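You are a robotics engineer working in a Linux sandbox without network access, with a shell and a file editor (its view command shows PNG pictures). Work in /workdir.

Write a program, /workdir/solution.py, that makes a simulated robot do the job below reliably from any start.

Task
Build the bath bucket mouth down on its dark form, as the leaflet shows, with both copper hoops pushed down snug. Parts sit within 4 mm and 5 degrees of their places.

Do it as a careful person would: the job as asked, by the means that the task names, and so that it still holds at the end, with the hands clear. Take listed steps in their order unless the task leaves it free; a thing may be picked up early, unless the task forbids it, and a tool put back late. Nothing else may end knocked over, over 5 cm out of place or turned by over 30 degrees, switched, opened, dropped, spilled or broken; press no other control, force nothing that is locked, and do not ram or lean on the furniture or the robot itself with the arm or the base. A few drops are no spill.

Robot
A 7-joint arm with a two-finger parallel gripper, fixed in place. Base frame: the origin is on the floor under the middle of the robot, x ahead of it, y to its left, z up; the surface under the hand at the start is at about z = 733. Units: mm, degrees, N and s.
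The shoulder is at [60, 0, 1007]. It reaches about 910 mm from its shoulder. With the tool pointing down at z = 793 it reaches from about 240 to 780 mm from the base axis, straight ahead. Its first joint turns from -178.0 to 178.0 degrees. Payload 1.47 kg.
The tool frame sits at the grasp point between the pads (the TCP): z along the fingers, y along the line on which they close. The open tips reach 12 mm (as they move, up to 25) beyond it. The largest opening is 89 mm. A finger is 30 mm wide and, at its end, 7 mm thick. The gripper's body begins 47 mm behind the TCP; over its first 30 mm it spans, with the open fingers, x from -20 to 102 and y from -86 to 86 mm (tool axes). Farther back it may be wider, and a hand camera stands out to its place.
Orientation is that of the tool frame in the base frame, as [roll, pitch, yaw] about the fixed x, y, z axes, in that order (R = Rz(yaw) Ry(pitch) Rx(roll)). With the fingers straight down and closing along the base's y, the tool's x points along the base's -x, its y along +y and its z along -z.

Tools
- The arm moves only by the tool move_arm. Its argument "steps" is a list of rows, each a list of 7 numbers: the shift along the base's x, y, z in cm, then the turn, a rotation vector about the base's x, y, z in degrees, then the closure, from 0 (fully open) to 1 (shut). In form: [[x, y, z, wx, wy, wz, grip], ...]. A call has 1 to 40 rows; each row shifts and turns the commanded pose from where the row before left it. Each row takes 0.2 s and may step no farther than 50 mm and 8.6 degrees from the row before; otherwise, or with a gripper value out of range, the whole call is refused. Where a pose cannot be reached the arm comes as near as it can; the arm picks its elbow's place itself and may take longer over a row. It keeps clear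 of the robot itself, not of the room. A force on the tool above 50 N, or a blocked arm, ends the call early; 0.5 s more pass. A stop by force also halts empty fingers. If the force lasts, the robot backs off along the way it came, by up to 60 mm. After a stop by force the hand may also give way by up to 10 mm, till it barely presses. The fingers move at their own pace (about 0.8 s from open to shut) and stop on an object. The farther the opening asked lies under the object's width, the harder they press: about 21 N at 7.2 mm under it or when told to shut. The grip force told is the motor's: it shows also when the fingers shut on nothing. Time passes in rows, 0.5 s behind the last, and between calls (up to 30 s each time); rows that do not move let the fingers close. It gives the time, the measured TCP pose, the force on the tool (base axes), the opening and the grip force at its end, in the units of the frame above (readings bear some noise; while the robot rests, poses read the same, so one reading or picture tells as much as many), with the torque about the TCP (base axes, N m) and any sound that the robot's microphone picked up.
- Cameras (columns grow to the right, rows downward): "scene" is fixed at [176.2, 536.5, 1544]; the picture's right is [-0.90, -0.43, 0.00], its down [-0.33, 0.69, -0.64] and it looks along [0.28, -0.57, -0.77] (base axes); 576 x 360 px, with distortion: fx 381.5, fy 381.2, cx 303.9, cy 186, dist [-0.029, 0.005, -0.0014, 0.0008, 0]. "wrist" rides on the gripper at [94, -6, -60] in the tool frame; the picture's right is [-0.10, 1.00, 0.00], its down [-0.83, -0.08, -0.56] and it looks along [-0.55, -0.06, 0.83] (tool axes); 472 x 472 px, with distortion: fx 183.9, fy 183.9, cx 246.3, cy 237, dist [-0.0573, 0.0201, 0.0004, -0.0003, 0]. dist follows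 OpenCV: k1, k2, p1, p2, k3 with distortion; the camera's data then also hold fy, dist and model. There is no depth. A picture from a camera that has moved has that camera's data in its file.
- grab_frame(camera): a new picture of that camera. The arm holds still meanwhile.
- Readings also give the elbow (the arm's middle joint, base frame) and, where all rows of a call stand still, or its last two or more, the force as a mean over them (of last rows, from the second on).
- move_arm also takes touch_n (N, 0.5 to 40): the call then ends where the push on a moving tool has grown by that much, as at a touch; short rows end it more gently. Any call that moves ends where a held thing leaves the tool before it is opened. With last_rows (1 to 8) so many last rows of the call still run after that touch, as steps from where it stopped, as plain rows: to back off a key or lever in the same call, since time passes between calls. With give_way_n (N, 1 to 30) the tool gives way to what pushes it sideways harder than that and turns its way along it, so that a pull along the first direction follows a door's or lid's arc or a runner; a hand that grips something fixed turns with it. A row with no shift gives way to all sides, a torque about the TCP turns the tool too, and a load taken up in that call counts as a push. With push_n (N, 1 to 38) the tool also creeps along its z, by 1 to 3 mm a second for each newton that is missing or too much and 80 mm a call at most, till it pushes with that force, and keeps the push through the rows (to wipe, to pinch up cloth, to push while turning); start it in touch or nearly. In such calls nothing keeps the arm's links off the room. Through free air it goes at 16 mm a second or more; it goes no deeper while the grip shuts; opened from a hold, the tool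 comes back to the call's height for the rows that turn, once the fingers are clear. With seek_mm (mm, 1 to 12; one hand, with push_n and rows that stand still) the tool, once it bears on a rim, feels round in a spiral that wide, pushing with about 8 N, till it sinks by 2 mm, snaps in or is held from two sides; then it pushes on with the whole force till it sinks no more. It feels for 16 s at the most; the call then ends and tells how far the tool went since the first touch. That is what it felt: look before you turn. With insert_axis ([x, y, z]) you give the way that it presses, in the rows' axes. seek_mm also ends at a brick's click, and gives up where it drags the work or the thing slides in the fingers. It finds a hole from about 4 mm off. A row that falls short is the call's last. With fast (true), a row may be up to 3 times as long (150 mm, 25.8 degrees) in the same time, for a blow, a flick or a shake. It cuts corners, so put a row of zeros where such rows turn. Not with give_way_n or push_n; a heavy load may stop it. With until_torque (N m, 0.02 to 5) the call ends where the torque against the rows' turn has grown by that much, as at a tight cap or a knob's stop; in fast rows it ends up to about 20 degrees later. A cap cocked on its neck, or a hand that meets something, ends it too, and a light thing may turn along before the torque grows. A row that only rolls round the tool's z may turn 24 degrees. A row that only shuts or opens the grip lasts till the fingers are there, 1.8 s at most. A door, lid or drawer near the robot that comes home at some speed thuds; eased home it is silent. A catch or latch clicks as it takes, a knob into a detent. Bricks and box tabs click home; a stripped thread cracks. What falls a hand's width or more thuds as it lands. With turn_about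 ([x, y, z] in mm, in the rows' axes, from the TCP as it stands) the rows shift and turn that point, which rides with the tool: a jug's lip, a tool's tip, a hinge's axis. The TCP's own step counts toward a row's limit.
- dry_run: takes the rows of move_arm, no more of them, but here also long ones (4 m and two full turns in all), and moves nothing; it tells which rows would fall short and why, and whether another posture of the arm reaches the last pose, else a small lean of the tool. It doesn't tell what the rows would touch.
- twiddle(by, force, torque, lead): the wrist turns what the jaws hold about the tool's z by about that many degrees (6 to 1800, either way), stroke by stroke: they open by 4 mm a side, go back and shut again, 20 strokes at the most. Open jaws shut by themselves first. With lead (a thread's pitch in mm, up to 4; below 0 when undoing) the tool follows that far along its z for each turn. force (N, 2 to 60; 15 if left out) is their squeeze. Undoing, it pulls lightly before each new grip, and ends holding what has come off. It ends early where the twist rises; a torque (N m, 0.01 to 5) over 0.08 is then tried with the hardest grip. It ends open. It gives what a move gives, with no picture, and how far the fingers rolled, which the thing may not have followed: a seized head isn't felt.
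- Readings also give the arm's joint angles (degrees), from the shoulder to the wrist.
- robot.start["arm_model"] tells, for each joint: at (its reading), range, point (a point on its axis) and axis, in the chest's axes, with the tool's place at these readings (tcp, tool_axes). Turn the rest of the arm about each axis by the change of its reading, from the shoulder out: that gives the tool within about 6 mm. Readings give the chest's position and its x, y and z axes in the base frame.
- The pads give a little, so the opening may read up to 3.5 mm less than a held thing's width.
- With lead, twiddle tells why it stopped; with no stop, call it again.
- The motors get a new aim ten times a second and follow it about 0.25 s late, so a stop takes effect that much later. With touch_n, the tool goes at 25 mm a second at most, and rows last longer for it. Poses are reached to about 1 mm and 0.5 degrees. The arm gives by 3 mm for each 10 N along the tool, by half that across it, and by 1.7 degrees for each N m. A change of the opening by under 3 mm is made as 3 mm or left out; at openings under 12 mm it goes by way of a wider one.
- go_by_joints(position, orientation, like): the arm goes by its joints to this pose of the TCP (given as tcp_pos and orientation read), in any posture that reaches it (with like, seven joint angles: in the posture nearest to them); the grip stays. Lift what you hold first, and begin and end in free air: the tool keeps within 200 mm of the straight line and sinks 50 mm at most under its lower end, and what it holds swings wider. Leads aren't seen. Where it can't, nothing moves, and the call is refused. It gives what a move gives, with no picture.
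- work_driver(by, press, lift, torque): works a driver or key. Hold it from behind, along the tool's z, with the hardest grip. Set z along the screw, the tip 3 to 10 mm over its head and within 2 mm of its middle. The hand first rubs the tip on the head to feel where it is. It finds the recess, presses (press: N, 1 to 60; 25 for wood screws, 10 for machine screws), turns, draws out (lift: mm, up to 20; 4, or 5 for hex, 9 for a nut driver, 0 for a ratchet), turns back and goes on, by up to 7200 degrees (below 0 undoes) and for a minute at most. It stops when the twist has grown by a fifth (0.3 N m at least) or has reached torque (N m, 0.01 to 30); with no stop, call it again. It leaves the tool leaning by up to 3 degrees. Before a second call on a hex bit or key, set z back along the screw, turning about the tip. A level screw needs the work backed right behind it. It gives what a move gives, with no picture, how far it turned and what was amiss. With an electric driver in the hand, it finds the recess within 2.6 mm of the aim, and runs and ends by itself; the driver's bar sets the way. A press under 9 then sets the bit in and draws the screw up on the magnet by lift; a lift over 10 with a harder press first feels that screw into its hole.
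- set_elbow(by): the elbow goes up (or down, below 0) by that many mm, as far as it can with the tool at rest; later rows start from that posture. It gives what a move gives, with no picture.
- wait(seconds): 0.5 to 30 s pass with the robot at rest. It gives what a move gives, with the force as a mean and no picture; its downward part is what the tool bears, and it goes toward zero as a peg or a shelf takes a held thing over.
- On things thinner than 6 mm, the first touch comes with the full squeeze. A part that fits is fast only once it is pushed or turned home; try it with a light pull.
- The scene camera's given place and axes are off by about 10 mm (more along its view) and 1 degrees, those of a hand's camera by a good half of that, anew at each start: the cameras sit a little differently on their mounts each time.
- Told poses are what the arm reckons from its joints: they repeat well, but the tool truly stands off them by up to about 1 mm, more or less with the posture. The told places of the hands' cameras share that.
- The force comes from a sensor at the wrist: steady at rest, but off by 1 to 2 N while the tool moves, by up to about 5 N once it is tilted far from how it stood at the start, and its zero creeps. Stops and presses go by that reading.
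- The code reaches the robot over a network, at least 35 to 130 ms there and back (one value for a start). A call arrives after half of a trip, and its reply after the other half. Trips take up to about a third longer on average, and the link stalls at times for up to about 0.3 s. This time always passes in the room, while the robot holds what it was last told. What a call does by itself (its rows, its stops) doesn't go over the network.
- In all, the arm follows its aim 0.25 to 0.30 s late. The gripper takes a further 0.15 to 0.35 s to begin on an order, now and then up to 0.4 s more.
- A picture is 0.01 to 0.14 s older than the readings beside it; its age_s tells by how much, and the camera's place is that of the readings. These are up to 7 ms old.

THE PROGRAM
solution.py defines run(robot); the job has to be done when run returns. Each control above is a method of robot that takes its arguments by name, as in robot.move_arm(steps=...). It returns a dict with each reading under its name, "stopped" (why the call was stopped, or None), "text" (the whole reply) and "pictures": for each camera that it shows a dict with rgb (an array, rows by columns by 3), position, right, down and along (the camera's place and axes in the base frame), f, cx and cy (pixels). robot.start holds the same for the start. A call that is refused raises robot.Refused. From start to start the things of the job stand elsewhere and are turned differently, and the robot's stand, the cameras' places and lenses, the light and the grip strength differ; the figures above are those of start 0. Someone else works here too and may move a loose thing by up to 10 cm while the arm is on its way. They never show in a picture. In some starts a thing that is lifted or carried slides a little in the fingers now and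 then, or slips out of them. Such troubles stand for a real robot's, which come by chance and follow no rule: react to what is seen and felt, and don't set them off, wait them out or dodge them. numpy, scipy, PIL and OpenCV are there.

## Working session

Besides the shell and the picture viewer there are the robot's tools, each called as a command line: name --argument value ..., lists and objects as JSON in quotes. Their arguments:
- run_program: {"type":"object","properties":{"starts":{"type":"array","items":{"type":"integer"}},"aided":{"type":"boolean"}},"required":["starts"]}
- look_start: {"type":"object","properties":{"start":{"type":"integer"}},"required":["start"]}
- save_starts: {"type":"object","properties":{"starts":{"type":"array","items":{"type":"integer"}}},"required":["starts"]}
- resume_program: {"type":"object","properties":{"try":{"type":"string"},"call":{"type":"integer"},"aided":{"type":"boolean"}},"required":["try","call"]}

Start 0 reads:
time_s: 0.0
tcp_pos: [435.4, -158.0, 1054.6]
orientation: [-180.0, 0.0, -180.0]
force: [-0.2, 0.0, -0.1]
torque: [0.0, -0.03, 0.0]
finger_gap: 88.9
grip_force: 0.1
joint angles: [-44.6, -14.9, 19.1, 117.1, 4.9, 77.1, 152.8]
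elbow: [53.1, 31.0, 1303.0]
chest position: [-0.0, 0.1, 1007.0]
chest axes: [[1.0, -0.0001, 0.0], [0.0001, 1.0, 0.0], [0.0, 0.0, 1.0]]
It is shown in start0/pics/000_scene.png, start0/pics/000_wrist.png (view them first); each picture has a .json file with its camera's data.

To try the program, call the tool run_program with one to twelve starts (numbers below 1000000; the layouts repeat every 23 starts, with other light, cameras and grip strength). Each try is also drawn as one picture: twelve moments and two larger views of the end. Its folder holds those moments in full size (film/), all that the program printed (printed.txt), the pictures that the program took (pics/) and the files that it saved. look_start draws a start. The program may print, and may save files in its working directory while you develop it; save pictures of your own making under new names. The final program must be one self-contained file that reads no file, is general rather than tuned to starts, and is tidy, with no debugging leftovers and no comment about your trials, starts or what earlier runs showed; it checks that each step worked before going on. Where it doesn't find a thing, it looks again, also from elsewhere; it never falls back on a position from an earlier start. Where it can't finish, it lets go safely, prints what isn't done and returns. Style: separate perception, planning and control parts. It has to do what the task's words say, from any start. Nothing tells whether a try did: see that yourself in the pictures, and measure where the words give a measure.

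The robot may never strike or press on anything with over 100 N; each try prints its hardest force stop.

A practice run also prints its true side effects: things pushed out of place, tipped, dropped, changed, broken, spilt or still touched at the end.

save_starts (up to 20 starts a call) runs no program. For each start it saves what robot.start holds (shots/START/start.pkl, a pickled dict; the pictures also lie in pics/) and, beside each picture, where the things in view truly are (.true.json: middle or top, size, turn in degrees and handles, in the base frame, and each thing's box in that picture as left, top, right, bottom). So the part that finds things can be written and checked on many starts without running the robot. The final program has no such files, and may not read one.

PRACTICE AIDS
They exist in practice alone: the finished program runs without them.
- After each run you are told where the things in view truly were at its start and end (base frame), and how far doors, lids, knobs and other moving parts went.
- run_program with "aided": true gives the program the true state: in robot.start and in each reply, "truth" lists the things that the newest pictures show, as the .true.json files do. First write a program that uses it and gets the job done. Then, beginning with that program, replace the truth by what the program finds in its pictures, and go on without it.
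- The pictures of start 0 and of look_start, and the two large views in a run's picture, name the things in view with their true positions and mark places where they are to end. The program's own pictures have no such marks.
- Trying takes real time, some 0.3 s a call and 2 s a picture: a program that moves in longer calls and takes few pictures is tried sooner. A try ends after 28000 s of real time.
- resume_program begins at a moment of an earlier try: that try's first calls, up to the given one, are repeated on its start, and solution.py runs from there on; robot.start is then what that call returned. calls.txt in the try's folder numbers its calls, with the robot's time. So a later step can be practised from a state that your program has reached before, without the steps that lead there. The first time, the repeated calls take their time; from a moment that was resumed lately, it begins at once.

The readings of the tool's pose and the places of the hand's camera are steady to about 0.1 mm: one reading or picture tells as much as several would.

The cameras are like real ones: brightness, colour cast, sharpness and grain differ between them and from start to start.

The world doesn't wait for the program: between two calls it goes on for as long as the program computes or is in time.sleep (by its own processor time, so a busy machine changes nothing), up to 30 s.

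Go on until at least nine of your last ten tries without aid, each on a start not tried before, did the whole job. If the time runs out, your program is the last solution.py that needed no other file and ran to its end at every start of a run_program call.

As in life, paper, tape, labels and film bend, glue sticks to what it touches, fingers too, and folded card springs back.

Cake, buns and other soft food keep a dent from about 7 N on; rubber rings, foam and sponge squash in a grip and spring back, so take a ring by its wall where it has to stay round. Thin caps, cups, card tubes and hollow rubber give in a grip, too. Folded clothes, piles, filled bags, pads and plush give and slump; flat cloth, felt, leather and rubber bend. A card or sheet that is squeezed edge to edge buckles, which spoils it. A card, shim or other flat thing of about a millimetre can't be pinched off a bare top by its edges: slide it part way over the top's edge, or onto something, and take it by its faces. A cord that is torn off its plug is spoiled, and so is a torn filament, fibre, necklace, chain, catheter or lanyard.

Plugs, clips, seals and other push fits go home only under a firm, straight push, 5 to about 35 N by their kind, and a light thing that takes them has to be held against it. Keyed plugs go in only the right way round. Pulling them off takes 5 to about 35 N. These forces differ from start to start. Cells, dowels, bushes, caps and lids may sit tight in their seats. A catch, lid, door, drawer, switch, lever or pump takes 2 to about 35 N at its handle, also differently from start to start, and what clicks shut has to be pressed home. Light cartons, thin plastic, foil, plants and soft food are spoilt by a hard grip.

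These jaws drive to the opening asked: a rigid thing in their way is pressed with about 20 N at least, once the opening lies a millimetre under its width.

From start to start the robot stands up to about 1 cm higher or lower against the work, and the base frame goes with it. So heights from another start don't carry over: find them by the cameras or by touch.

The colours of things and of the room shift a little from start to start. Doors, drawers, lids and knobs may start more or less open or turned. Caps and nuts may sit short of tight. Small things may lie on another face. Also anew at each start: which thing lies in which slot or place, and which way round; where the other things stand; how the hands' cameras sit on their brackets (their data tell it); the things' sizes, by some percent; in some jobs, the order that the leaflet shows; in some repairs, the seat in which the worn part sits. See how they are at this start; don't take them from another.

```bash
cd /workdir; ls -laR . | head -50; cat start0/pics/*.json; nproc; free -g
```

```text
.:
total 16
drwxr-xr-x  4 agent agent 4096 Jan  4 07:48 .
drwxr-xr-x 22 root  root  4096 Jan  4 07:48 ..
drwxr-xr-x  2 agent agent 4096 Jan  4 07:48 pics
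drwxr-xr-x  3 agent agent 4096 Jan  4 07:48 start0

./pics:
total 8
drwxr-xr-x 2 agent agent 4096 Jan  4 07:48 .
drwxr-xr-x 4 agent agent 4096 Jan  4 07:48 ..

./start0:
total 12
drwxr-xr-x 3 agent agent 4096 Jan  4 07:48 .
drwxr-xr-x 4 agent agent 4096 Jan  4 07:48 ..
drwxr-xr-x 2 agent agent 4096 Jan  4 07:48 pics

./start0/pics:
total 696
drwxr-xr-x 2 agent agent   4096 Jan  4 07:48 .
drwxr-xr-x 3 agent agent   4096 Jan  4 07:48 ..
-rw-r--r-- 1 agent agent    274 Jan  1  1970 000_scene.json
-rw-r--r-- 1 agent agent 348718 Jan  1  1970 000_scene.png
-rw-r--r-- 1 agent agent    277 Jan  1  1970 000_wrist.json
-rw-r--r-- 1 agent agent 341938 Jan  1  1970 000_wrist.png
{"position": [176.2, 536.5, 1544.0], "right": [-0.9013, -0.4332, 0.0], "down": [-0.3337, 0.6943, -0.6377], "along": [0.2762, -0.5747, -0.7703], "f": 381.5, "cx": 303.9, "cy": 186.0, "fy": 381.2, "dist": [-0.029, 0.005, -0.0014, 0.0008, 0], "model": "radial", "age_s": 0.103}{"position": [342.5, -164.3, 1115.0], "right": [0.0998, 0.995, -0.0031], "down": [0.8264, -0.0811, 0.5572], "along": [0.5542, -0.0581, -0.8303], "f": 183.9, "cx": 246.3, "cy": 237.0, "fy": 183.9, "dist": [-0.0573, 0.0201, 0.0004, -0.0003, 0], "model": "radial", "age_s": 0.027}2
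               total        used        free      shared  buff/cache   available
Mem:               3           0           3           0           0           3
Swap:              0           0           0
```

View /workdir/start0/pics/000_scene.png

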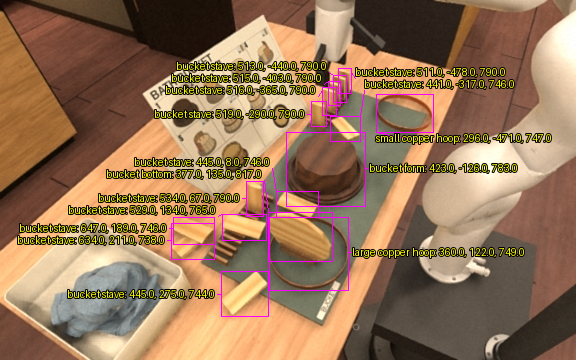

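View /workdir/start0/pics/000_wrist.png

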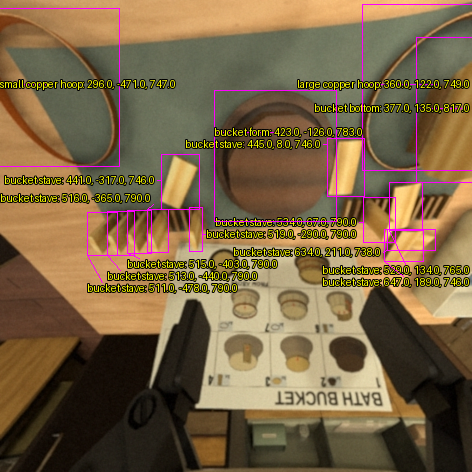

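save_starts --starts '[0,1,2,3,4,5,6,7,8,9,10,11,12,13,14,15,16,17,18,19]'

```text
shots/0: start.pkl, pics/000_scene.true.json, pics/000_wrist.true.json
shots/1: start.pkl, pics/000_scene.true.json, pics/000_wrist.true.json
shots/2: start.pkl, pics/000_scene.true.json, pics/000_wrist.true.json
shots/3: start.pkl, pics/000_scene.true.json, pics/000_wrist.true.json
shots/4: start.pkl, pics/000_scene.true.json, pics/000_wrist.true.json
shots/5: start.pkl, pics/000_scene.true.json, pics/000_wrist.true.json
shots/6: start.pkl, pics/000_scene.true.json, pics/000_wrist.true.json
shots/7: start.pkl, pics/000_scene.true.json, pics/000_wrist.true.json
shots/8: start.pkl, pics/000_scene.true.json, pics/000_wrist.true.json
shots/9: start.pkl, pics/000_scene.true.json, pics/000_wrist.true.json
shots/10: start.pkl, pics/000_scene.true.json, pics/000_wrist.true.json
shots/11: start.pkl, pics/000_scene.true.json, pics/000_wrist.true.json
shots/12: start.pkl, pics/000_scene.true.json, pics/000_wrist.true.json
shots/13: start.pkl, pics/000_scene.true.json, pics/000_wrist.true.json
shots/14: start.pkl, pics/000_scene.true.json, pics/000_wrist.true.json
shots/15: start.pkl, pics/000_scene.true.json, pics/000_wrist.true.json
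shots/16: start.pkl, pics/000_scene.true.json, pics/000_wrist.true.json
shots/17: start.pkl, pics/000_scene.true.json, pics/000_wrist.true.json
shots/18: start.pkl, pics/000_scene.true.json, pics/000_wrist.true.json
shots/19: start.pkl, pics/000_scene.true.json, pics/000_wrist.true.json
```

```bash
cd /workdir; ls -R shots | head -30; cat shots/0/pics/*scene*.true.json; python3 -V; pip list 2>/dev/null
```

```text
shots:
0
1
10
11
12
13
14
15
16
17
18
19
2
3
4
5
6
7
8
9

shots/0:
pics
start.pkl

shots/0/pics:
000_scene.json
000_scene.png
000_scene.true.json
{"time_s": 0.0, "things": [{"name": "bucket bottom", "centre": [377.0, 135.0, 817.0], "size": [152.0, 152.0, 9.0], "yaw": 178.0, "tilt": 90, "foot_top_z": [741.0, 893.0], "box": [268, 212, 332, 261]}, {"name": "bucket stave", "centre": [445.0, 8.0, 746.0], "size": [19.0, 48.0, 99.0], "yaw": -2.0, "tilt": 85, "foot_top_z": [733.0, 760.0], "box": [276, 191, 318, 217]}, {"name": "bucket stave", "centre": [534.0, 67.0, 790.0], "size": [19.0, 48.0, 99.0], "yaw": 87.0, "tilt": 2, "foot_top_z": [741.0, 840.0], "box": [246, 181, 263, 216]}, {"name": "bucket stave", "centre": [634.0, 211.0, 738.0], "size": [19.0, 48.0, 99.0], "yaw": 129.0, "tilt": 95, "foot_top_z": [722.0, 755.0], "box": [171, 223, 214, 259]}, {"name": "bucket stave", "centre": [529.0, 134.0, 765.0], "size": [19.0, 48.0, 99.0], "yaw": -173.0, "tilt": 85, "foot_top_z": [751.0, 779.0], "box": [222, 214, 266, 240]}, {"name": "bucket stave", "centre": [647.0, 189.0, 746.0], "size": [19.0, 48.0, 99.0], "yaw": -42.0, "tilt": 92, "foot_top_z": [734.0, 758.0], "box": [173, 217, 214, 244]}, {"name": "bucket stave", "centre": [445.0, 275.0, 744.0], "size": [19.0, 48.0, 99.0], "yaw": -66.0, "tilt": 88, "foot_top_z": [732.0, 756.0], "box": [221, 271, 268, 316]}, {"name":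 "bucket stave", "centre": [519.0, -290.0, 790.0], "size": [19.0, 48.0, 99.0], "yaw": -92.0, "tilt": 2, "foot_top_z": [741.0, 840.0], "box": [311, 101, 326, 126]}, {"name": "bucket stave", "centre": [441.0, -317.0, 746.0], "size": [19.0, 48.0, 99.0], "yaw": 171.0, "tilt": 95, "foot_top_z": [732.0, 761.0], "box": [330, 116, 360, 141]}, {"name": "bucket stave", "centre": [516.0, -365.0, 790.0], "size": [19.0, 48.0, 99.0], "yaw": -92.0, "tilt": 2, "foot_top_z": [741.0, 840.0], "box": [322, 87, 336, 115]}, {"name": "bucket stave", "centre": [515.0, -403.0, 790.0], "size": [19.0, 48.0, 99.0], "yaw": -92.0, "tilt": 2, "foot_top_z": [741.0, 840.0], "box": [328, 81, 340, 105]}, {"name": "bucket stave", "centre": [513.0, -440.0, 790.0], "size": [19.0, 48.0, 99.0], "yaw": -92.0, "tilt": 2, "foot_top_z": [741.0, 840.0], "box": [333, 75, 346, 102]}, {"name": "bucket stave", "centre": [511.0, -478.0, 790.0], "size": [19.0, 48.0, 99.0], "yaw": -92.0, "tilt": 2, "foot_top_z": [741.0, 840.0], "box": [338, 68, 351, 93]}, {"name": "large copper hoop", "centre": [360.0, 122.0, 749.0], "size": [189.0, 189.0, 15.0], "yaw": 155.0, "tilt": 0, "foot_top_z": [741.0, 756.0], "box": [269, 217, 348, 290]}, {"name": "small copper hoop", "centre": [296.0, -471.0, 747.0], "size": [181.0, 181.0, 15.0], "yaw": -144.0, "tilt": 5, "foot_top_z": [731.0, 764.0], "box": [376, 94, 433, 132]}, {"name": "bucket form", "centre": [423.0, -126.0, 783.0], "size": [222.0, 222.0, 84.0], "yaw": -92.0, "tilt": 0, "foot_top_z": [741.0, 825.0], "box": [286, 132, 365, 206]}]}Python 3.13.15
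```

```bash
cd /workdir; python3 -c "
import pickle,numpy as np,scipy,cv2,PIL
print(np.__version__,scipy.__version__,cv2.__version__)
s=pickle.load(open('shots/0/start.pkl','rb'))
for k,v in s.items():
    if k=='pictures':
        for c,p in v.items():
            print(c,{a:(b if a!='rgb' else b.shape) for a,b in p.items()})
    else: print(k,v)
"
mkdir -p v; python3 -c "
import cv2
for c in ['scene','wrist']:
    im=cv2.imread(f'shots/0/pics/000_{c}.png'); cv2.imwrite(f'v/{c}0.png',cv2.resize(im,None,fx=3 if c=='scene' else 2.5,fy=3 if c=='scene' else 2.5,interpolation=cv2.INTER_CUBIC))
"; python3 -c "
import pkgutil
print([m.name for m in pkgutil.iter_modules() if 'site-packages' in str(m.module_finder)])"; which gcc cc g++
```

```text
2.3.5 1.16.1 4.12.0
stopped None
text time_s: 0.0
tcp_pos: [435.4, -158.0, 1054.6]
orientation: [-180.0, 0.0, -180.0]
force: [-0.2, 0.0, -0.1]
torque: [0.0, -0.03, 0.0]
finger_gap: 88.9
grip_force: 0.1
joint angles: [-44.6, -14.9, 19.1, 117.1, 4.9, 77.1, 152.8]
elbow: [53.1, 31.0, 1303.0]
chest position: [-0.0, 0.1, 1007.0]
chest axes: [[1.0, -0.0001, 0.0], [0.0001, 1.0, 0.0], [0.0, 0.0, 1.0]]
time_s 0.0
tcp_pos [435.4, -158.0, 1054.6]
orientation [-180.0, 0.0, -180.0]
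force [-0.2, 0.0, -0.1]
torque [0.0, -0.03, 0.0]
finger_gap 88.9
grip_force 0.1
joint angles [-44.6, -14.9, 19.1, 117.1, 4.9, 77.1, 152.8]
elbow [53.1, 31.0, 1303.0]
chest position [-0.0, 0.1, 1007.0]
chest axes [[1.0, -0.0001, 0.0], [0.0001, 1.0, 0.0], [0.0, 0.0, 1.0]]
scene {'position': array([ 176.2,  536.5, 1544. ]), 'right': array([-0.9013, -0.4332,  0.    ]), 'down': array([-0.3337,  0.6943, -0.6377]), 'along': array([ 0.2762, -0.5747, -0.7703]), 'f': 381.5, 'cx': 303.9, 'cy': 186.0, 'fy': 381.2, 'dist': array([-0.029 ,  0.005 , -0.0014,  0.0008,  0.    ]), 'model': 'radial', 'age_s': 0.103, 'rgb': (360, 576, 3)}
wrist {'position': array([ 342.5, -164.3, 1115. ]), 'right': array([ 0.0998,  0.995 , -0.0031]), 'down': array([ 0.8264, -0.0811,  0.5572]), 'along': array([ 0.5542, -0.0581, -0.8303]), 'f': 183.9, 'cx': 246.3, 'cy': 237.0, 'fy': 183.9, 'dist': array([-0.0573,  0.0201,  0.0004, -0.0003,  0.    ]), 'model': 'radial', 'age_s': 0.027, 'rgb': (472, 472, 3)}
arm_model {'at': [-44.61, -14.9, 19.11, 117.09, 4.94, 77.07, 152.8], 'range': [[-175.0, 175.0], [-116.0, 118.0], [-175.0, 175.0], [-3.0, 181.0], [-175.0, 175.0], [-95.0, 178.0], [-175.0, 175.0]], 'point': [[60.0, 0.0, 0.0], [60.0, 0.0, 0.0], [6.4, 52.9, 283.1], [52.6, 31.5, 295.9], [367.9, -123.1, 294.5], [367.9, -123.1, 294.5], [435.4, -157.9, 197.5]], 'axis': [[0.0, 0.0, 1.0], [0.7023, 0.7119, 0.0], [-0.1831, 0.1806, 0.9664], [0.4383, 0.8949, -0.0842], [0.8668, -0.4457, -0.2238], [0.4572, 0.8894, -0.0003], [-0.0001, -0.0002, -1.0]], 'slides': [False, False, False, False, False, False, False], 'tcp': [435.4, -157.9, 47.7], 'tool_axes': [[-1.0, 0.0, 0.0001], [0.0, 1.0, -0.0002], [-0.0001, -0.0002, -1.0]]}
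['OpenGL', 'PIL', 'absl', 'etils', 'fsspec', 'glfw', 'importlib_resources', 'mujoco', 'numpy', 'scipy', 'typing_extensions', 'zipp']which: no gcc in (/usr/local/sbin:/usr/local/bin:/usr/sbin:/usr/bin:/sbin:/bin)
which: no cc in (/usr/local/sbin:/usr/local/bin:/usr/sbin:/usr/bin:/sbin:/bin)
which: no g++ in (/usr/local/sbin:/usr/local/bin:/usr/sbin:/usr/bin:/sbin:/bin)
```

View /workdir/v/scene0.png

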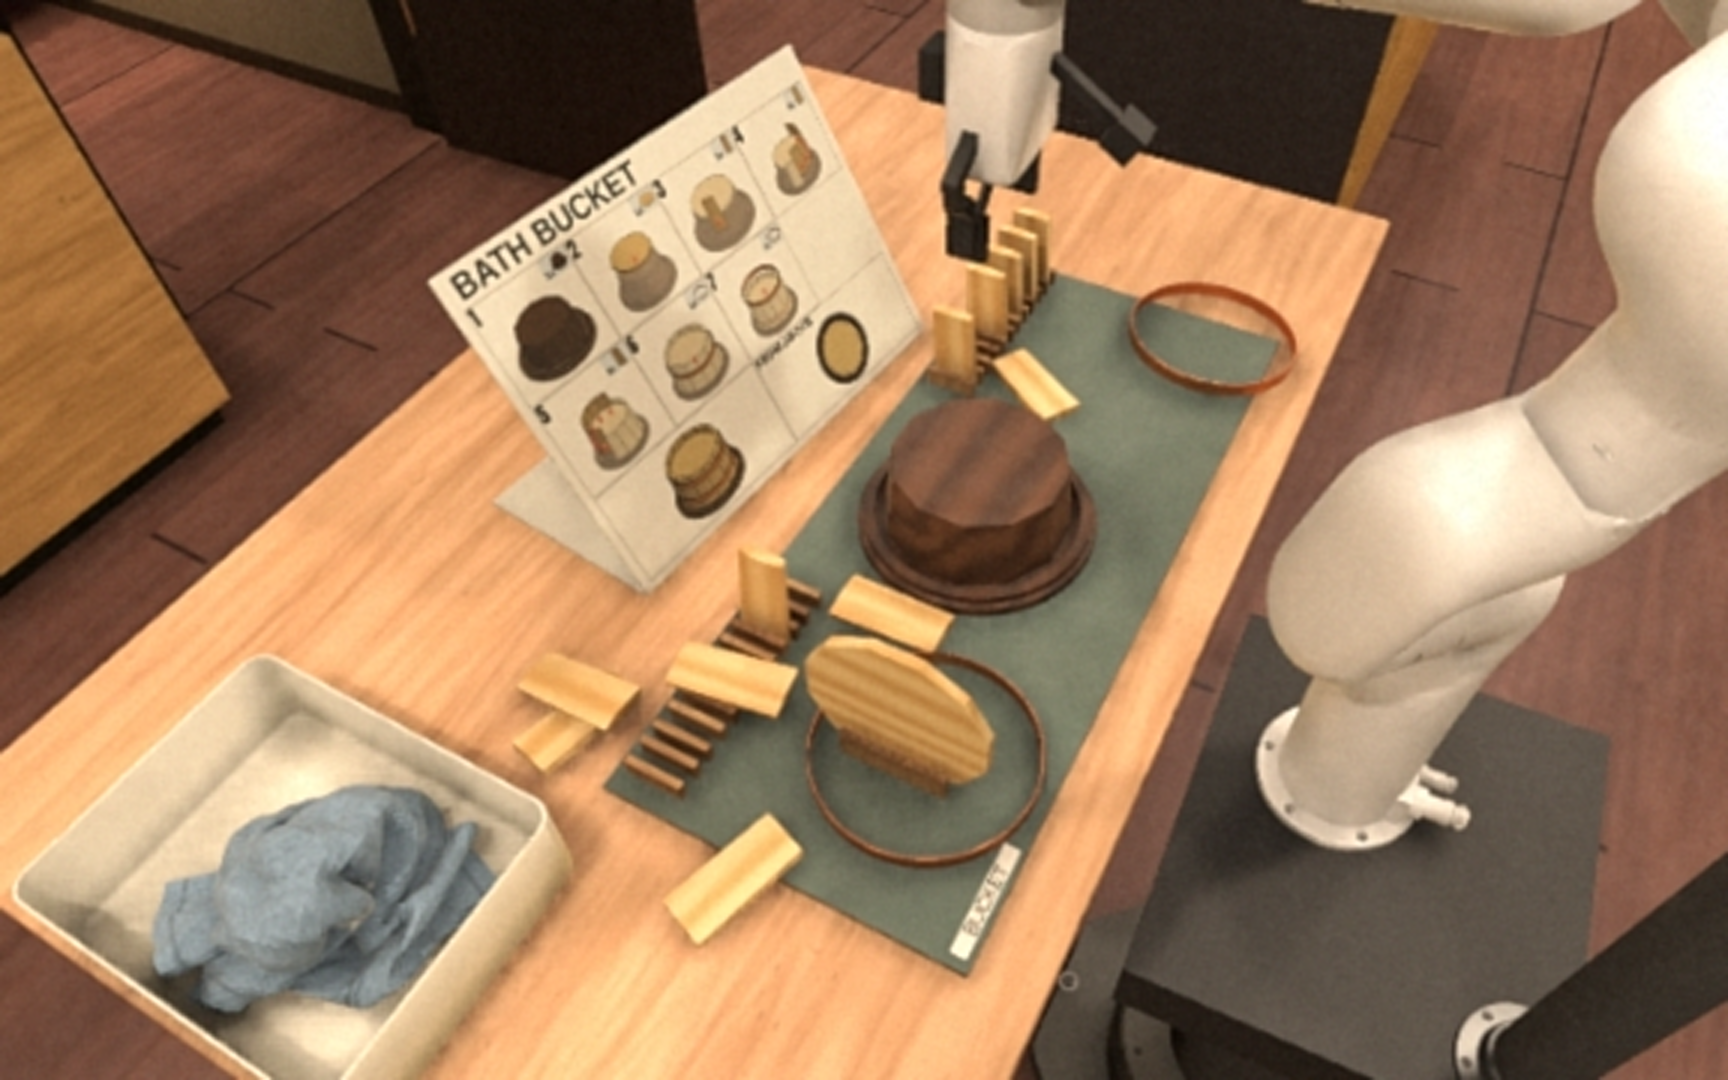

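View /workdir/v/wrist0.png

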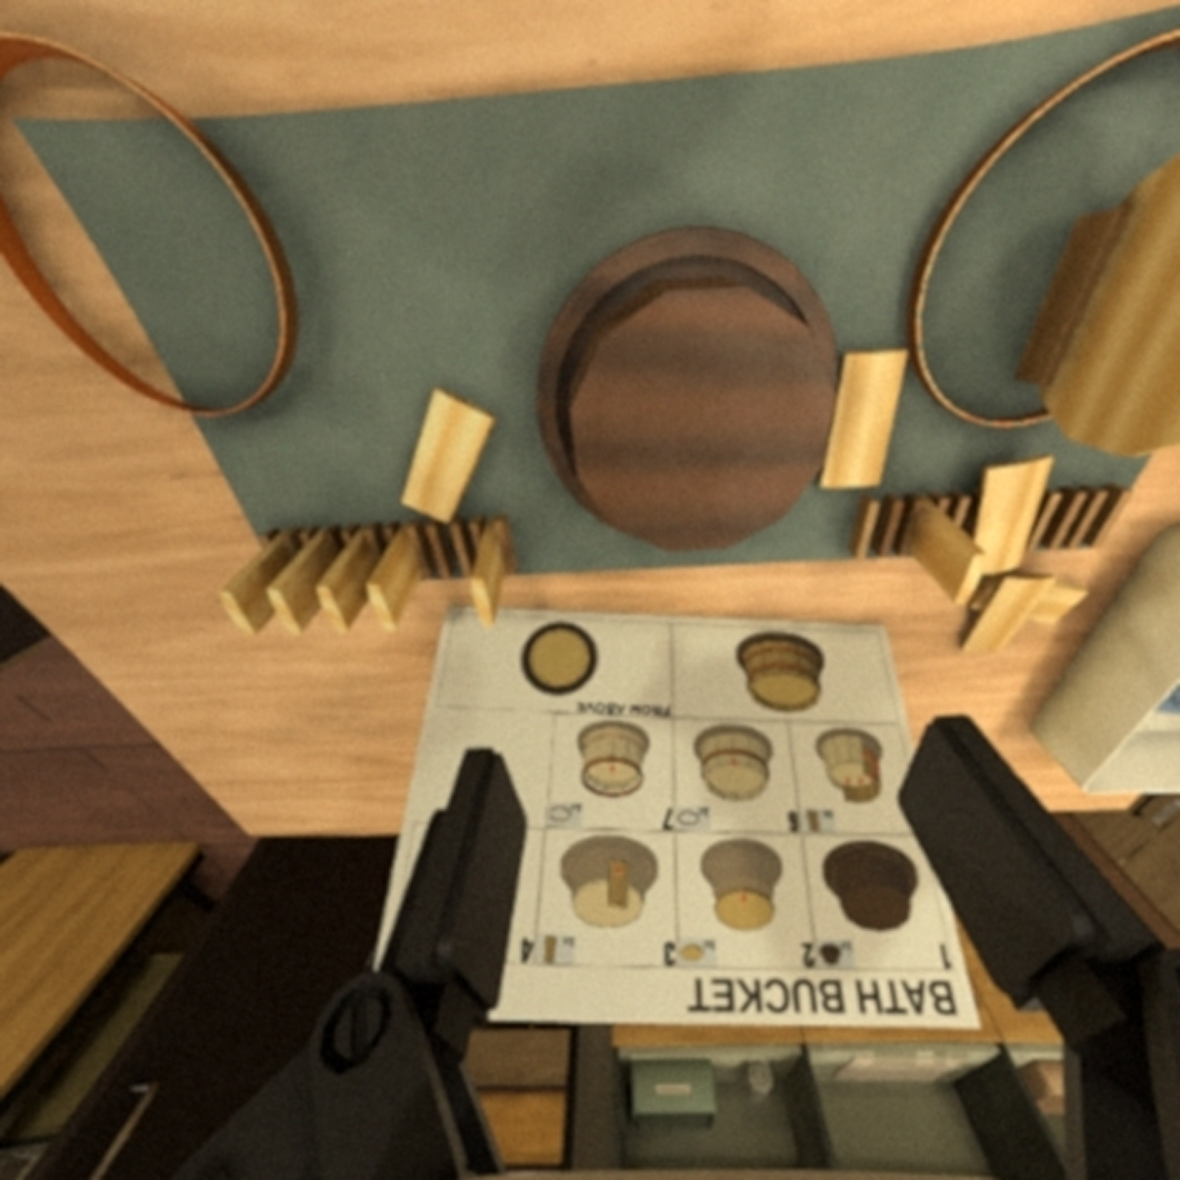

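save_starts --starts '[20,21,22,23,24,25,26,27,28,29,30,31,32,33,34,35,36,37,38,46]'

```text
shots/20: start.pkl, pics/000_scene.true.json, pics/000_wrist.true.json
shots/21: start.pkl, pics/000_scene.true.json, pics/000_wrist.true.json
shots/22: start.pkl, pics/000_scene.true.json, pics/000_wrist.true.json
shots/23: start.pkl, pics/000_scene.true.json, pics/000_wrist.true.json
shots/24: start.pkl, pics/000_scene.true.json, pics/000_wrist.true.json
shots/25: start.pkl, pics/000_scene.true.json, pics/000_wrist.true.json
shots/26: start.pkl, pics/000_scene.true.json, pics/000_wrist.true.json
shots/27: start.pkl, pics/000_scene.true.json, pics/000_wrist.true.json
shots/28: start.pkl, pics/000_scene.true.json, pics/000_wrist.true.json
shots/29: start.pkl, pics/000_scene.true.json, pics/000_wrist.true.json
shots/30: start.pkl, pics/000_scene.true.json, pics/000_wrist.true.json
shots/31: start.pkl, pics/000_scene.true.json, pics/000_wrist.true.json
shots/32: start.pkl, pics/000_scene.true.json, pics/000_wrist.true.json
shots/33: start.pkl, pics/000_scene.true.json, pics/000_wrist.true.json
shots/34: start.pkl, pics/000_scene.true.json, pics/000_wrist.true.json
shots/35: start.pkl, pics/000_scene.true.json, pics/000_wrist.true.json
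shots/36: start.pkl, pics/000_scene.true.json, pics/000_wrist.true.json
shots/37: start.pkl, pics/000_scene.true.json, pics/000_wrist.true.json
shots/38: start.pkl, pics/000_scene.true.json, pics/000_wrist.true.json
shots/46: start.pkl, pics/000_scene.true.json, pics/000_wrist.true.json
```

```bash
cd /workdir; python3 -c "
import cv2,numpy as np
for k in range(2):
    ims=[cv2.imread(f'shots/{i}/pics/000_scene.png') for i in range(12*k,12*k+12)]
    for i,im in enumerate(ims): cv2.putText(im,str(12*k+i),(5,25),0,1,(0,255,255),2)
    cv2.imwrite(f'v/all{k}.png',np.vstack([np.hstack(ims[r*3:r*3+3]) for r in range(4)]))
"
python3 -c "
import json,os
for i in sorted(map(int,os.listdir('shots'))):
    t=json.load(open(f'shots/{i}/pics/000_scene.true.json'))['things']
    st=[x for x in t if 'stave' in x['name']]
    print(i,len(st),[x['tilt'] for x in st],st[0]['size'])
    for x in t:
        if 'stave' not in x['name']: print('    ',x['name'],x['centre'],x['size'],x['yaw'],x['tilt'],x['foot_top_z'])
"
```

```text
0 12 [85, 2, 95, 85, 92, 88, 2, 95, 2, 2, 2, 2] [19.0, 48.0, 99.0]
     bucket bottom [377.0, 135.0, 817.0] [152.0, 152.0, 9.0] 178.0 90 [741.0, 893.0]
     large copper hoop [360.0, 122.0, 749.0] [189.0, 189.0, 15.0] 155.0 0 [741.0, 756.0]
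     small copper hoop [296.0, -471.0, 747.0] [181.0, 181.0, 15.0] -144.0 5 [731.0, 764.0]
     bucket form [423.0, -126.0, 783.0] [222.0, 222.0, 84.0] -92.0 0 [741.0, 825.0]
1 12 [2, 2, 95, 2, 71, 100, 2, 2, 95, 2, 2, 2] [19.0, 49.0, 101.0]
     bucket bottom [470.0, 262.0, 809.0] [156.0, 156.0, 10.0] 175.0 90 [731.0, 887.0]
     large copper hoop [448.0, 287.0, 739.0] [193.0, 193.0, 15.0] -31.0 0 [731.0, 746.0]
     small copper hoop [424.0, -312.0, 739.0] [185.0, 185.0, 15.0] -115.0 0 [731.0, 746.0]
     bucket form [503.0, -7.0, 774.0] [227.0, 227.0, 86.0] -95.0 0 [731.0, 817.0]
2 12 [95, 2, 2, 2, 3, 73, 95, 95, 2, 2, 2, 2] [19.0, 49.0, 101.0]
     bucket bottom [401.0, 212.0, 807.0] [156.0, 156.0, 10.0] -176.0 90 [729.0, 885.0]
     large copper hoop [401.0, 212.0, 737.0] [194.0, 194.0, 15.0] 94.0 0 [729.0, 744.0]
     small copper hoop [406.0, -403.0, 737.0] [186.0, 186.0, 15.0] 136.0 0 [729.0, 744.0]
     bucket form [479.0, -48.0, 772.0] [228.0, 228.0, 86.0] -86.0 0 [729.0, 815.0]
3 12 [2, 2, 95, 2, 2, 95, 2, 2, 2, 2, 2, 2] [18.0, 47.0, 97.0]
     bucket bottom [404.0, 175.0, 818.0] [150.0, 150.0, 9.0] -179.0 90 [743.0, 892.0]
     large copper hoop [389.0, -354.0, 750.0] [186.0, 186.0, 15.0] -96.0 0 [743.0, 758.0]
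     small copper hoop [396.0, 209.0, 750.0] [177.0, 177.0, 15.0] 84.0 0 [743.0, 758.0]
     bucket form [462.0, -78.0, 784.0] [218.0, 218.0, 82.0] -89.0 0 [743.0, 825.0]
4 12 [1, 2, 2, 2, 85, 85, 2, 2, 3, 3, 2, 2] [20.0, 51.0, 104.0]
     bucket bottom [171.0, 562.0, 814.0] [161.0, 161.0, 10.0] -141.0 90 [733.0, 894.0]
     large copper hoop [193.0, 567.0, 741.0] [199.0, 199.0, 16.0] 102.0 0 [733.0, 749.0]
     small copper hoop [532.0, 118.0, 741.0] [191.0, 191.0, 16.0] 171.0 0 [733.0, 749.0]
     bucket form [389.0, 387.0, 778.0] [234.0, 234.0, 88.0] -51.0 0 [733.0, 822.0]
5 12 [3, 2, 2, 95, 2, 54, 95, 2, 2, 2, 2, 0] [19.0, 48.0, 99.0]
     bucket bottom [161.0, 503.0, 822.0] [153.0, 153.0, 9.0] -136.0 90 [746.0, 899.0]
     large copper hoop [161.0, 503.0, 754.0] [190.0, 190.0, 15.0] 134.0 0 [746.0, 761.0]
     small copper hoop [566.0, 127.0, 754.0] [181.0, 181.0, 15.0] 32.0 0 [746.0, 761.0]
     bucket form [379.0, 383.0, 788.0] [223.0, 223.0, 84.0] -44.0 0 [746.0, 830.0]
6 12 [95, 2, 2, 2, 2, 92, 2, 2, 79, 2, 2, 95] [19.0, 48.0, 98.0]
     bucket bottom [440.0, 164.0, 817.0] [151.0, 151.0, 9.0] 174.0 90 [741.0, 892.0]
     large copper hoop [440.0, 164.0, 749.0] [187.0, 187.0, 15.0] 84.0 0 [741.0, 756.0]
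     small copper hoop [371.0, -390.0, 749.0] [179.0, 179.0, 15.0] 76.0 0 [741.0, 756.0]
     bucket form [470.0, -97.0, 783.0] [220.0, 220.0, 83.0] -96.0 0 [741.0, 824.0]
7 12 [90, 2, 2, 90, 2, 95, 7, 2, 2, 3, 2, 95] [19.0, 48.0, 99.0]
     bucket bottom [104.0, 534.0, 815.0] [152.0, 152.0, 9.0] -130.0 90 [739.0, 891.0]
     large copper hoop [104.0, 534.0, 747.0] [189.0, 189.0, 15.0] 140.0 0 [739.0, 754.0]
     small copper hoop [541.0, 138.0, 747.0] [181.0, 181.0, 15.0] 121.0 0 [739.0, 754.0]
     bucket form [338.0, 411.0, 781.0] [222.0, 222.0, 84.0] -40.0 0 [739.0, 823.0]
8 12 [2, 2, 100, 2, 90, 85, 2, 2, 2, 2, 3, 2] [20.0, 51.0, 105.0]
     bucket bottom [415.0, 250.0, 817.0] [162.0, 162.0, 10.0] 176.0 90 [736.0, 898.0]
     large copper hoop [396.0, 286.0, 744.0] [201.0, 201.0, 16.0] 151.0 0 [736.0, 752.0]
     small copper hoop [351.0, -297.0, 744.0] [192.0, 192.0, 16.0] -37.0 0 [736.0, 752.0]
     bucket form [458.0, -28.0, 781.0] [236.0, 236.0, 89.0] -94.0 0 [736.0, 825.0]
9 12 [95, 2, 2, 2, 2, 98, 85, 2, 2, 2, 2, 2] [19.0, 47.0, 98.0]
     bucket bottom [367.0, 171.0, 817.0] [150.0, 150.0, 9.0] -176.0 90 [742.0, 893.0]
     large copper hoop [367.0, 171.0, 750.0] [187.0, 187.0, 15.0] 94.0 0 [742.0, 757.0]
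     small copper hoop [384.0, -398.0, 750.0] [178.0, 178.0, 15.0] 28.0 0 [742.0, 757.0]
     bucket form [441.0, -80.0, 784.0] [219.0, 219.0, 83.0] -86.0 0 [742.0, 825.0]
10 12 [2, 2, 2, 84, 85, 2, 2, 2, 2, 2, 2, 2] [20.0, 50.0, 104.0]
     bucket bottom [188.0, 544.0, 820.0] [160.0, 160.0, 10.0] -142.0 90 [740.0, 900.0]
     large copper hoop [188.0, 544.0, 748.0] [199.0, 199.0, 16.0] 128.0 0 [740.0, 756.0]
     small copper hoop [523.0, 112.0, 748.0] [190.0, 190.0, 16.0] -153.0 0 [740.0, 756.0]
     bucket form [404.0, 368.0, 784.0] [233.0, 233.0, 88.0] -52.0 0 [740.0, 828.0]
11 12 [95, 2, 95, 85, 86, 2, 2, 2, 2, 2, 2, 2] [20.0, 51.0, 104.0]
     bucket bottom [398.0, 329.0, 824.0] [161.0, 161.0, 10.0] -179.0 90 [743.0, 904.0]
     large copper hoop [401.0, -247.0, 751.0] [200.0, 200.0, 16.0] 74.0 0 [743.0, 759.0]
     small copper hoop [389.0, 379.0, 751.0] [191.0, 191.0, 16.0] -90.0 0 [743.0, 759.0]
     bucket form [464.0, 57.0, 787.0] [234.0, 234.0, 88.0] -89.0 0 [743.0, 832.0]
12 12 [2, 2, 2, 92, 2, 2, 2, 2, 2, 2, 2, 2] [20.0, 50.0, 103.0]
     bucket bottom [182.0, 502.0, 826.0] [159.0, 159.0, 10.0] -135.0 90 [746.0, 905.0]
     large copper hoop [167.0, 520.0, 754.0] [198.0, 198.0, 16.0] 63.0 0 [746.0, 762.0]
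     small copper hoop [501.0, 94.0, 754.0] [189.0, 189.0, 16.0] 34.0 0 [746.0, 762.0]
     bucket form [415.0, 352.0, 790.0] [232.0, 232.0, 88.0] -45.0 0 [746.0, 834.0]
13 12 [85, 2, 85, 95, 2, 102, 2, 2, 2, 2, 2, 2] [19.0, 49.0, 100.0]
     bucket bottom [177.0, 483.0, 822.0] [155.0, 155.0, 10.0] -132.0 90 [745.0, 900.0]
     large copper hoop [177.0, 483.0, 753.0] [192.0, 192.0, 15.0] 138.0 0 [745.0, 760.0]
     small copper hoop [557.0, 134.0, 753.0] [184.0, 184.0, 15.0] -35.0 0 [745.0, 760.0]
     bucket form [410.0, 348.0, 788.0] [226.0, 226.0, 85.0] -42.0 0 [745.0, 830.0]
14 12 [2, 2, 95, 85, 2, 2, 2, 0, 73, 2, 2, 2] [19.0, 48.0, 99.0]
     bucket bottom [400.0, 175.0, 821.0] [153.0, 153.0, 9.0] 179.0 90 [745.0, 898.0]
     large copper hoop [400.0, 175.0, 752.0] [190.0, 190.0, 15.0] 89.0 0 [745.0, 760.0]
     small copper hoop [350.0, -394.0, 752.0] [181.0, 181.0, 15.0] -88.0 0 [745.0, 760.0]
     bucket form [450.0, -85.0, 787.0] [223.0, 223.0, 84.0] -91.0 0 [745.0, 829.0]
15 12 [0, 85, 2, 2, 95, 2, 2, 2, 2, 2, 2, 0] [19.0, 48.0, 98.0]
     bucket bottom [440.0, 171.0, 815.0] [151.0, 151.0, 9.0] 175.0 90 [740.0, 890.0]
     large copper hoop [440.0, 214.0, 747.0] [187.0, 187.0, 15.0] -148.0 0 [740.0, 755.0]
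     small copper hoop [388.0, -389.0, 747.0] [179.0, 179.0, 15.0] -37.0 0 [740.0, 755.0]
     bucket form [462.0, -87.0, 781.0] [220.0, 220.0, 83.0] -95.0 0 [740.0, 823.0]
16 12 [100, 2, 2, 2, 85, 85, 2, 2, 2, 95, 2, 2] [20.0, 50.0, 103.0]
     bucket bottom [141.0, 535.0, 816.0] [159.0, 159.0, 10.0] -134.0 90 [737.0, 895.0]
     large copper hoop [92.0, 571.0, 745.0] [197.0, 197.0, 16.0] -80.0 0 [737.0, 752.0]
     small copper hoop [488.0, 128.0, 745.0] [188.0, 188.0, 16.0] 102.0 0 [737.0, 752.0]
     bucket form [376.0, 390.0, 780.0] [231.0, 231.0, 87.0] -44.0 0 [737.0, 824.0]
17 12 [95, 2, 2, 2, 2, 95, 2, 2, 2, 2, 2, 2] [18.0, 47.0, 97.0]
     bucket bottom [123.0, 532.0, 807.0] [149.0, 149.0, 9.0] -132.0 90 [732.0, 882.0]
     large copper hoop [123.0, 532.0, 740.0] [186.0, 186.0, 15.0] 138.0 0 [732.0, 747.0]
     small copper hoop [490.0, 161.0, 740.0] [177.0, 177.0, 15.0] 26.0 0 [732.0, 747.0]
     bucket form [349.0, 404.0, 773.0] [218.0, 218.0, 82.0] -42.0 0 [732.0, 814.0]
18 12 [2, 2, 2, 95, 2, 94, 95, 2, 2, 2, 2, 2] [19.0, 47.0, 98.0]
     bucket bottom [178.0, 565.0, 816.0] [151.0, 151.0, 9.0] -135.0 90 [740.0, 891.0]
     large copper hoop [132.0, 576.0, 748.0] [187.0, 187.0, 15.0] -145.0 0 [740.0, 755.0]
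     small copper hoop [552.0, 117.0, 748.0] [179.0, 179.0, 15.0] -145.0 0 [740.0, 755.0]
19 12 [3, 2, 2, 5, 95, 2, 95, 2, 2, 2, 2, 2] [20.0, 51.0, 105.0]
     bucket bottom [397.0, 189.0, 821.0] [162.0, 162.0, 10.0] -175.0 90 [741.0, 902.0]
     large copper hoop [378.0, 254.0, 749.0] [201.0, 201.0, 16.0] -88.0 0 [741.0, 757.0]
     small copper hoop [446.0, -372.0, 749.0] [192.0, 192.0, 16.0] -163.0 0 [741.0, 757.0]
     bucket form [477.0, -59.0, 785.0] [236.0, 236.0, 89.0] -86.0 0 [741.0, 830.0]
20 12 [2, 2, 95, 2, 2, 85, 3, 95, 2, 85, 2, 2] [19.0, 49.0, 101.0]
     bucket bottom [410.0, 358.0, 810.0] [156.0, 156.0, 10.0] -174.0 90 [732.0, 888.0]
     large copper hoop [471.0, -253.0, 740.0] [194.0, 194.0, 15.0] -11.0 0 [732.0, 748.0]
     small copper hoop [390.0, 337.0, 740.0] [185.0, 185.0, 15.0] 172.0 0 [732.0, 748.0]
     bucket form [493.0, 81.0, 775.0] [228.0, 228.0, 86.0] -84.0 0 [732.0, 818.0]
21 12 [2, 95, 2, 2, 2, 2, 2, 2, 85, 2, 7, 2] [19.0, 47.0, 97.0]
     bucket bottom [164.0, 544.0, 818.0] [150.0, 150.0, 9.0] -134.0 90 [743.0, 893.0]
     large copper hoop [129.0, 543.0, 750.0] [187.0, 187.0, 15.0] -4.0 0 [743.0, 757.0]
     small copper hoop [547.0, 174.0, 750.0] [178.0, 178.0, 15.0] 37.0 0 [743.0, 757.0]
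22 12 [2, 2, 95, 2, 92, 30, 2, 2, 2, 2, 2, 2] [20.0, 50.0, 104.0]
     bucket bottom [204.0, 448.0, 813.0] [160.0, 160.0, 10.0] -136.0 90 [733.0, 893.0]
     large copper hoop [191.0, 452.0, 741.0] [198.0, 198.0, 16.0] -63.0 0 [733.0, 749.0]
     small copper hoop [609.0, 61.0, 741.0] [189.0, 189.0, 16.0] 41.0 0 [733.0, 749.0]
     bucket form [434.0, 293.0, 777.0] [233.0, 233.0, 88.0] -46.0 0 [733.0, 821.0]
23 12 [85, 2, 95, 85, 92, 88, 2, 95, 2, 2, 2, 2] [19.0, 48.0, 99.0]
     bucket bottom [377.0, 135.0, 817.0] [152.0, 152.0, 9.0] 178.0 90 [741.0, 893.0]
     large copper hoop [360.0, 122.0, 749.0] [189.0, 189.0, 15.0] 155.0 0 [741.0, 756.0]
     small copper hoop [296.0, -471.0, 747.0] [181.0, 181.0, 15.0] -144.0 5 [731.0, 764.0]
     bucket form [423.0, -126.0, 783.0] [222.0, 222.0, 84.0] -92.0 0 [741.0, 825.0]
24 12 [2, 2, 95, 2, 71, 100, 2, 2, 95, 2, 2, 2] [19.0, 49.0, 101.0]
     bucket bottom [470.0, 262.0, 809.0] [156.0, 156.0, 10.0] 175.0 90 [731.0, 887.0]
     large copper hoop [448.0, 287.0, 739.0] [193.0, 193.0, 15.0] -31.0 0 [731.0, 746.0]
     small copper hoop [424.0, -312.0, 739.0] [185.0, 185.0, 15.0] -115.0 0 [731.0, 746.0]
     bucket form [503.0, -7.0, 774.0] [227.0, 227.0, 86.0] -95.0 0 [731.0, 817.0]
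25 12 [95, 2, 2, 2, 3, 73, 95, 95, 2, 2, 2, 2] [19.0, 49.0, 101.0]
     bucket bottom [401.0, 212.0, 807.0] [156.0, 156.0, 10.0] -176.0 90 [729.0, 885.0]
     large copper hoop [401.0, 212.0, 737.0] [194.0, 194.0, 15.0] 94.0 0 [729.0, 744.0]
     small copper hoop [406.0, -403.0, 737.0] [186.0, 186.0, 15.0] 136.0 0 [729.0, 744.0]
26 12 [2, 2, 95, 2, 2, 95, 2, 2, 2, 2, 2, 2] [18.0, 47.0, 97.0]
     bucket bottom [404.0, 175.0, 818.0] [150.0, 150.0, 9.0] -179.0 90 [743.0, 892.0]
     large copper hoop [389.0, -355.0, 750.0] [186.0, 186.0, 15.0] -96.0 0 [743.0, 758.0]
     small copper hoop [396.0, 209.0, 750.0] [177.0, 177.0, 15.0] 84.0 0 [743.0, 758.0]
27 12 [1, 2, 2, 2, 85, 85, 2, 2, 3, 3, 2, 2] [20.0, 51.0, 104.0]
     bucket bottom [171.0, 562.0, 814.0] [161.0, 161.0, 10.0] -141.0 90 [733.0, 894.0]
     large copper hoop [193.0, 567.0, 741.0] [199.0, 199.0, 16.0] 102.0 0 [733.0, 749.0]
     small copper hoop [532.0, 118.0, 741.0] [191.0, 191.0, 16.0] 171.0 0 [733.0, 749.0]
     bucket form [389.0, 387.0, 778.0] [234.0, 234.0, 88.0] -51.0 0 [733.0, 822.0]
28 12 [3, 2, 2, 95, 2, 54, 95, 2, 2, 2, 2, 0] [19.0, 48.0, 99.0]
     bucket bottom [161.0, 503.0, 822.0] [153.0, 153.0, 9.0] -136.0 90 [746.0, 899.0]
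     large copper hoop [161.0, 503.0, 754.0] [190.0, 190.0, 15.0] 134.0 0 [746.0, 761.0]
     small copper hoop [566.0, 127.0, 754.0] [181.0, 181.0, 15.0] 32.0 0 [746.0, 761.0]
     bucket form [379.0, 383.0, 788.0] [223.0, 223.0, 84.0] -44.0 0 [746.0, 830.0]
29 12 [95, 2, 2, 2, 2, 92, 2, 2, 79, 2, 2, 95] [19.0, 48.0, 98.0]
     bucket bottom [440.0, 164.0, 817.0] [151.0, 151.0, 9.0] 174.0 90 [741.0, 892.0]
     large copper hoop [440.0, 164.0, 749.0] [187.0, 187.0, 15.0] 84.0 0 [741.0, 756.0]
     small copper hoop [371.0, -390.0, 749.0] [179.0, 179.0, 15.0] 76.0 0 [741.0, 756.0]
     bucket form [470.0, -97.0, 783.0] [220.0, 220.0, 83.0] -96.0 0 [741.0, 824.0]
30 12 [90, 2, 2, 90, 2, 95, 7, 2, 2, 3, 2, 95] [19.0, 48.0, 99.0]
     bucket bottom [104.0, 534.0, 815.0] [152.0, 152.0, 9.0] -130.0 90 [739.0, 891.0]
     large copper hoop [104.0, 534.0, 747.0] [189.0, 189.0, 15.0] 140.0 0 [739.0, 754.0]
     small copper hoop [541.0, 138.0, 747.0] [181.0, 181.0, 15.0] 121.0 0 [739.0, 754.0]
     bucket form [338.0, 411.0, 781.0] [222.0, 222.0, 84.0] -40.0 0 [739.0, 823.0]
31 12 [2, 2, 100, 2, 90, 85, 2, 2, 2, 2, 3, 2] [20.0, 51.0, 105.0]
     bucket bottom [415.0, 250.0, 817.0] [162.0, 162.0, 10.0] 176.0 90 [736.0, 898.0]
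     large copper hoop [396.0, 286.0, 744.0] [201.0, 201.0, 16.0] 151.0 0 [736.0, 752.0]
     small copper hoop [351.0, -297.0, 744.0] [192.0, 192.0, 16.0] -37.0 0 [736.0, 752.0]
     bucket form [458.0, -28.0, 781.0] [236.0, 236.0, 89.0] -94.0 0 [736.0, 825.0]
32 12 [95, 2, 2, 2, 2, 98, 85, 2, 2, 2, 2, 2] [19.0, 47.0, 98.0]
     bucket bottom [367.0, 171.0, 817.0] [150.0, 150.0, 9.0] -176.0 90 [742.0, 893.0]
     large copper hoop [367.0, 171.0, 750.0] [187.0, 187.0, 15.0] 94.0 0 [742.0, 757.0]
     small copper hoop [384.0, -398.0, 750.0] [178.0, 178.0, 15.0] 28.0 0 [742.0, 757.0]
     bucket form [441.0, -80.0, 784.0] [219.0, 219.0, 83.0] -86.0 0 [742.0, 825.0]
33 12 [2, 2, 2, 84, 85, 2, 2, 2, 2, 2, 2, 2] [20.0, 50.0, 104.0]
     bucket bottom [188.0, 544.0, 820.0] [160.0, 160.0, 10.0] -142.0 90 [740.0, 900.0]
     large copper hoop [188.0, 544.0, 748.0] [199.0, 199.0, 16.0] 128.0 0 [740.0, 756.0]
     small copper hoop [523.0, 112.0, 748.0] [190.0, 190.0, 16.0] -153.0 0 [740.0, 756.0]
     bucket form [404.0, 368.0, 784.0] [233.0, 233.0, 88.0] -52.0 0 [740.0, 828.0]
34 12 [95, 2, 95, 85, 86, 2, 2, 2, 2, 2, 2, 2] [20.0, 51.0, 104.0]
     bucket bottom [398.0, 329.0, 824.0] [161.0, 161.0, 10.0] -179.0 90 [743.0, 904.0]
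     large copper hoop [401.0, -247.0, 751.0] [200.0, 200.0, 16.0] 74.0 0 [743.0, 759.0]
     small copper hoop [389.0, 379.0, 751.0] [191.0, 191.0, 16.0] -90.0 0 [743.0, 759.0]
     bucket form [464.0, 57.0, 787.0] [234.0, 234.0, 88.0] -89.0 0 [743.0, 832.0]
35 12 [2, 2, 2, 92, 2, 2, 2, 2, 2, 2, 2, 2] [20.0, 50.0, 103.0]
     bucket bottom [182.0, 502.0, 826.0] [159.0, 159.0, 10.0] -135.0 90 [746.0, 905.0]
     large copper hoop [167.0, 520.0, 754.0] [198.0, 198.0, 16.0] 63.0 0 [746.0, 762.0]
     small copper hoop [501.0, 94.0, 754.0] [189.0, 189.0, 16.0] 34.0 0 [746.0, 762.0]
     bucket form [415.0, 352.0, 790.0] [232.0, 232.0, 88.0] -45.0 0 [746.0, 834.0]
36 12 [85, 2, 85, 95, 2, 102, 2, 2, 2, 2, 2, 2] [19.0, 49.0, 100.0]
     bucket bottom [177.0, 483.0, 822.0] [155.0, 155.0, 10.0] -132.0 90 [745.0, 900.0]
     large copper hoop [177.0, 483.0, 753.0] [192.0, 192.0, 15.0] 138.0 0 [745.0, 760.0]
     small copper hoop [557.0, 134.0, 753.0] [184.0, 184.0, 15.0] -35.0 0 [745.0, 760.0]
37 12 [2, 2, 95, 85, 2, 2, 2, 0, 73, 2, 2, 2] [19.0, 48.0, 99.0]
     bucket bottom [400.0, 175.0, 821.0] [153.0, 153.0, 9.0] 179.0 90 [745.0, 898.0]
     large copper hoop [400.0, 175.0, 752.0] [190.0, 190.0, 15.0] 89.0 0 [745.0, 760.0]
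     small copper hoop [350.0, -394.0, 752.0] [181.0, 181.0, 15.0] -88.0 0 [745.0, 760.0]
     bucket form [450.0, -85.0, 787.0] [223.0, 223.0, 84.0] -91.0 0 [745.0, 829.0]
38 12 [0, 85, 2, 2, 95, 2, 2, 2, 2, 2, 2, 0] [19.0, 48.0, 98.0]
     bucket bottom [440.0, 171.0, 815.0] [151.0, 151.0, 9.0] 175.0 90 [740.0, 890.0]
     large copper hoop [440.0, 214.0, 747.0] [187.0, 187.0, 15.0] -148.0 0 [740.0, 755.0]
     small copper hoop [388.0, -389.0, 747.0] [179.0, 179.0, 15.0] -37.0 0 [740.0, 755.0]
     bucket form [462.0, -87.0, 781.0] [220.0, 220.0, 83.0] -95.0 0 [740.0, 823.0]
46 12 [85, 2, 95, 85, 92, 88, 2, 95, 2, 2, 2, 2] [19.0, 48.0, 99.0]
     bucket bottom [377.0, 135.0, 817.0] [152.0, 152.0, 9.0] 178.0 90 [741.0, 893.0]
     large copper hoop [360.0, 122.0, 749.0] [189.0, 189.0, 15.0] 155.0 0 [741.0, 756.0]
     small copper hoop [296.0, -471.0, 747.0] [181.0, 181.0, 15.0] -144.0 5 [731.0, 764.0]
     bucket form [423.0, -126.0, 783.0] [222.0, 222.0, 84.0] -92.0 0 [741.0, 825.0]
```

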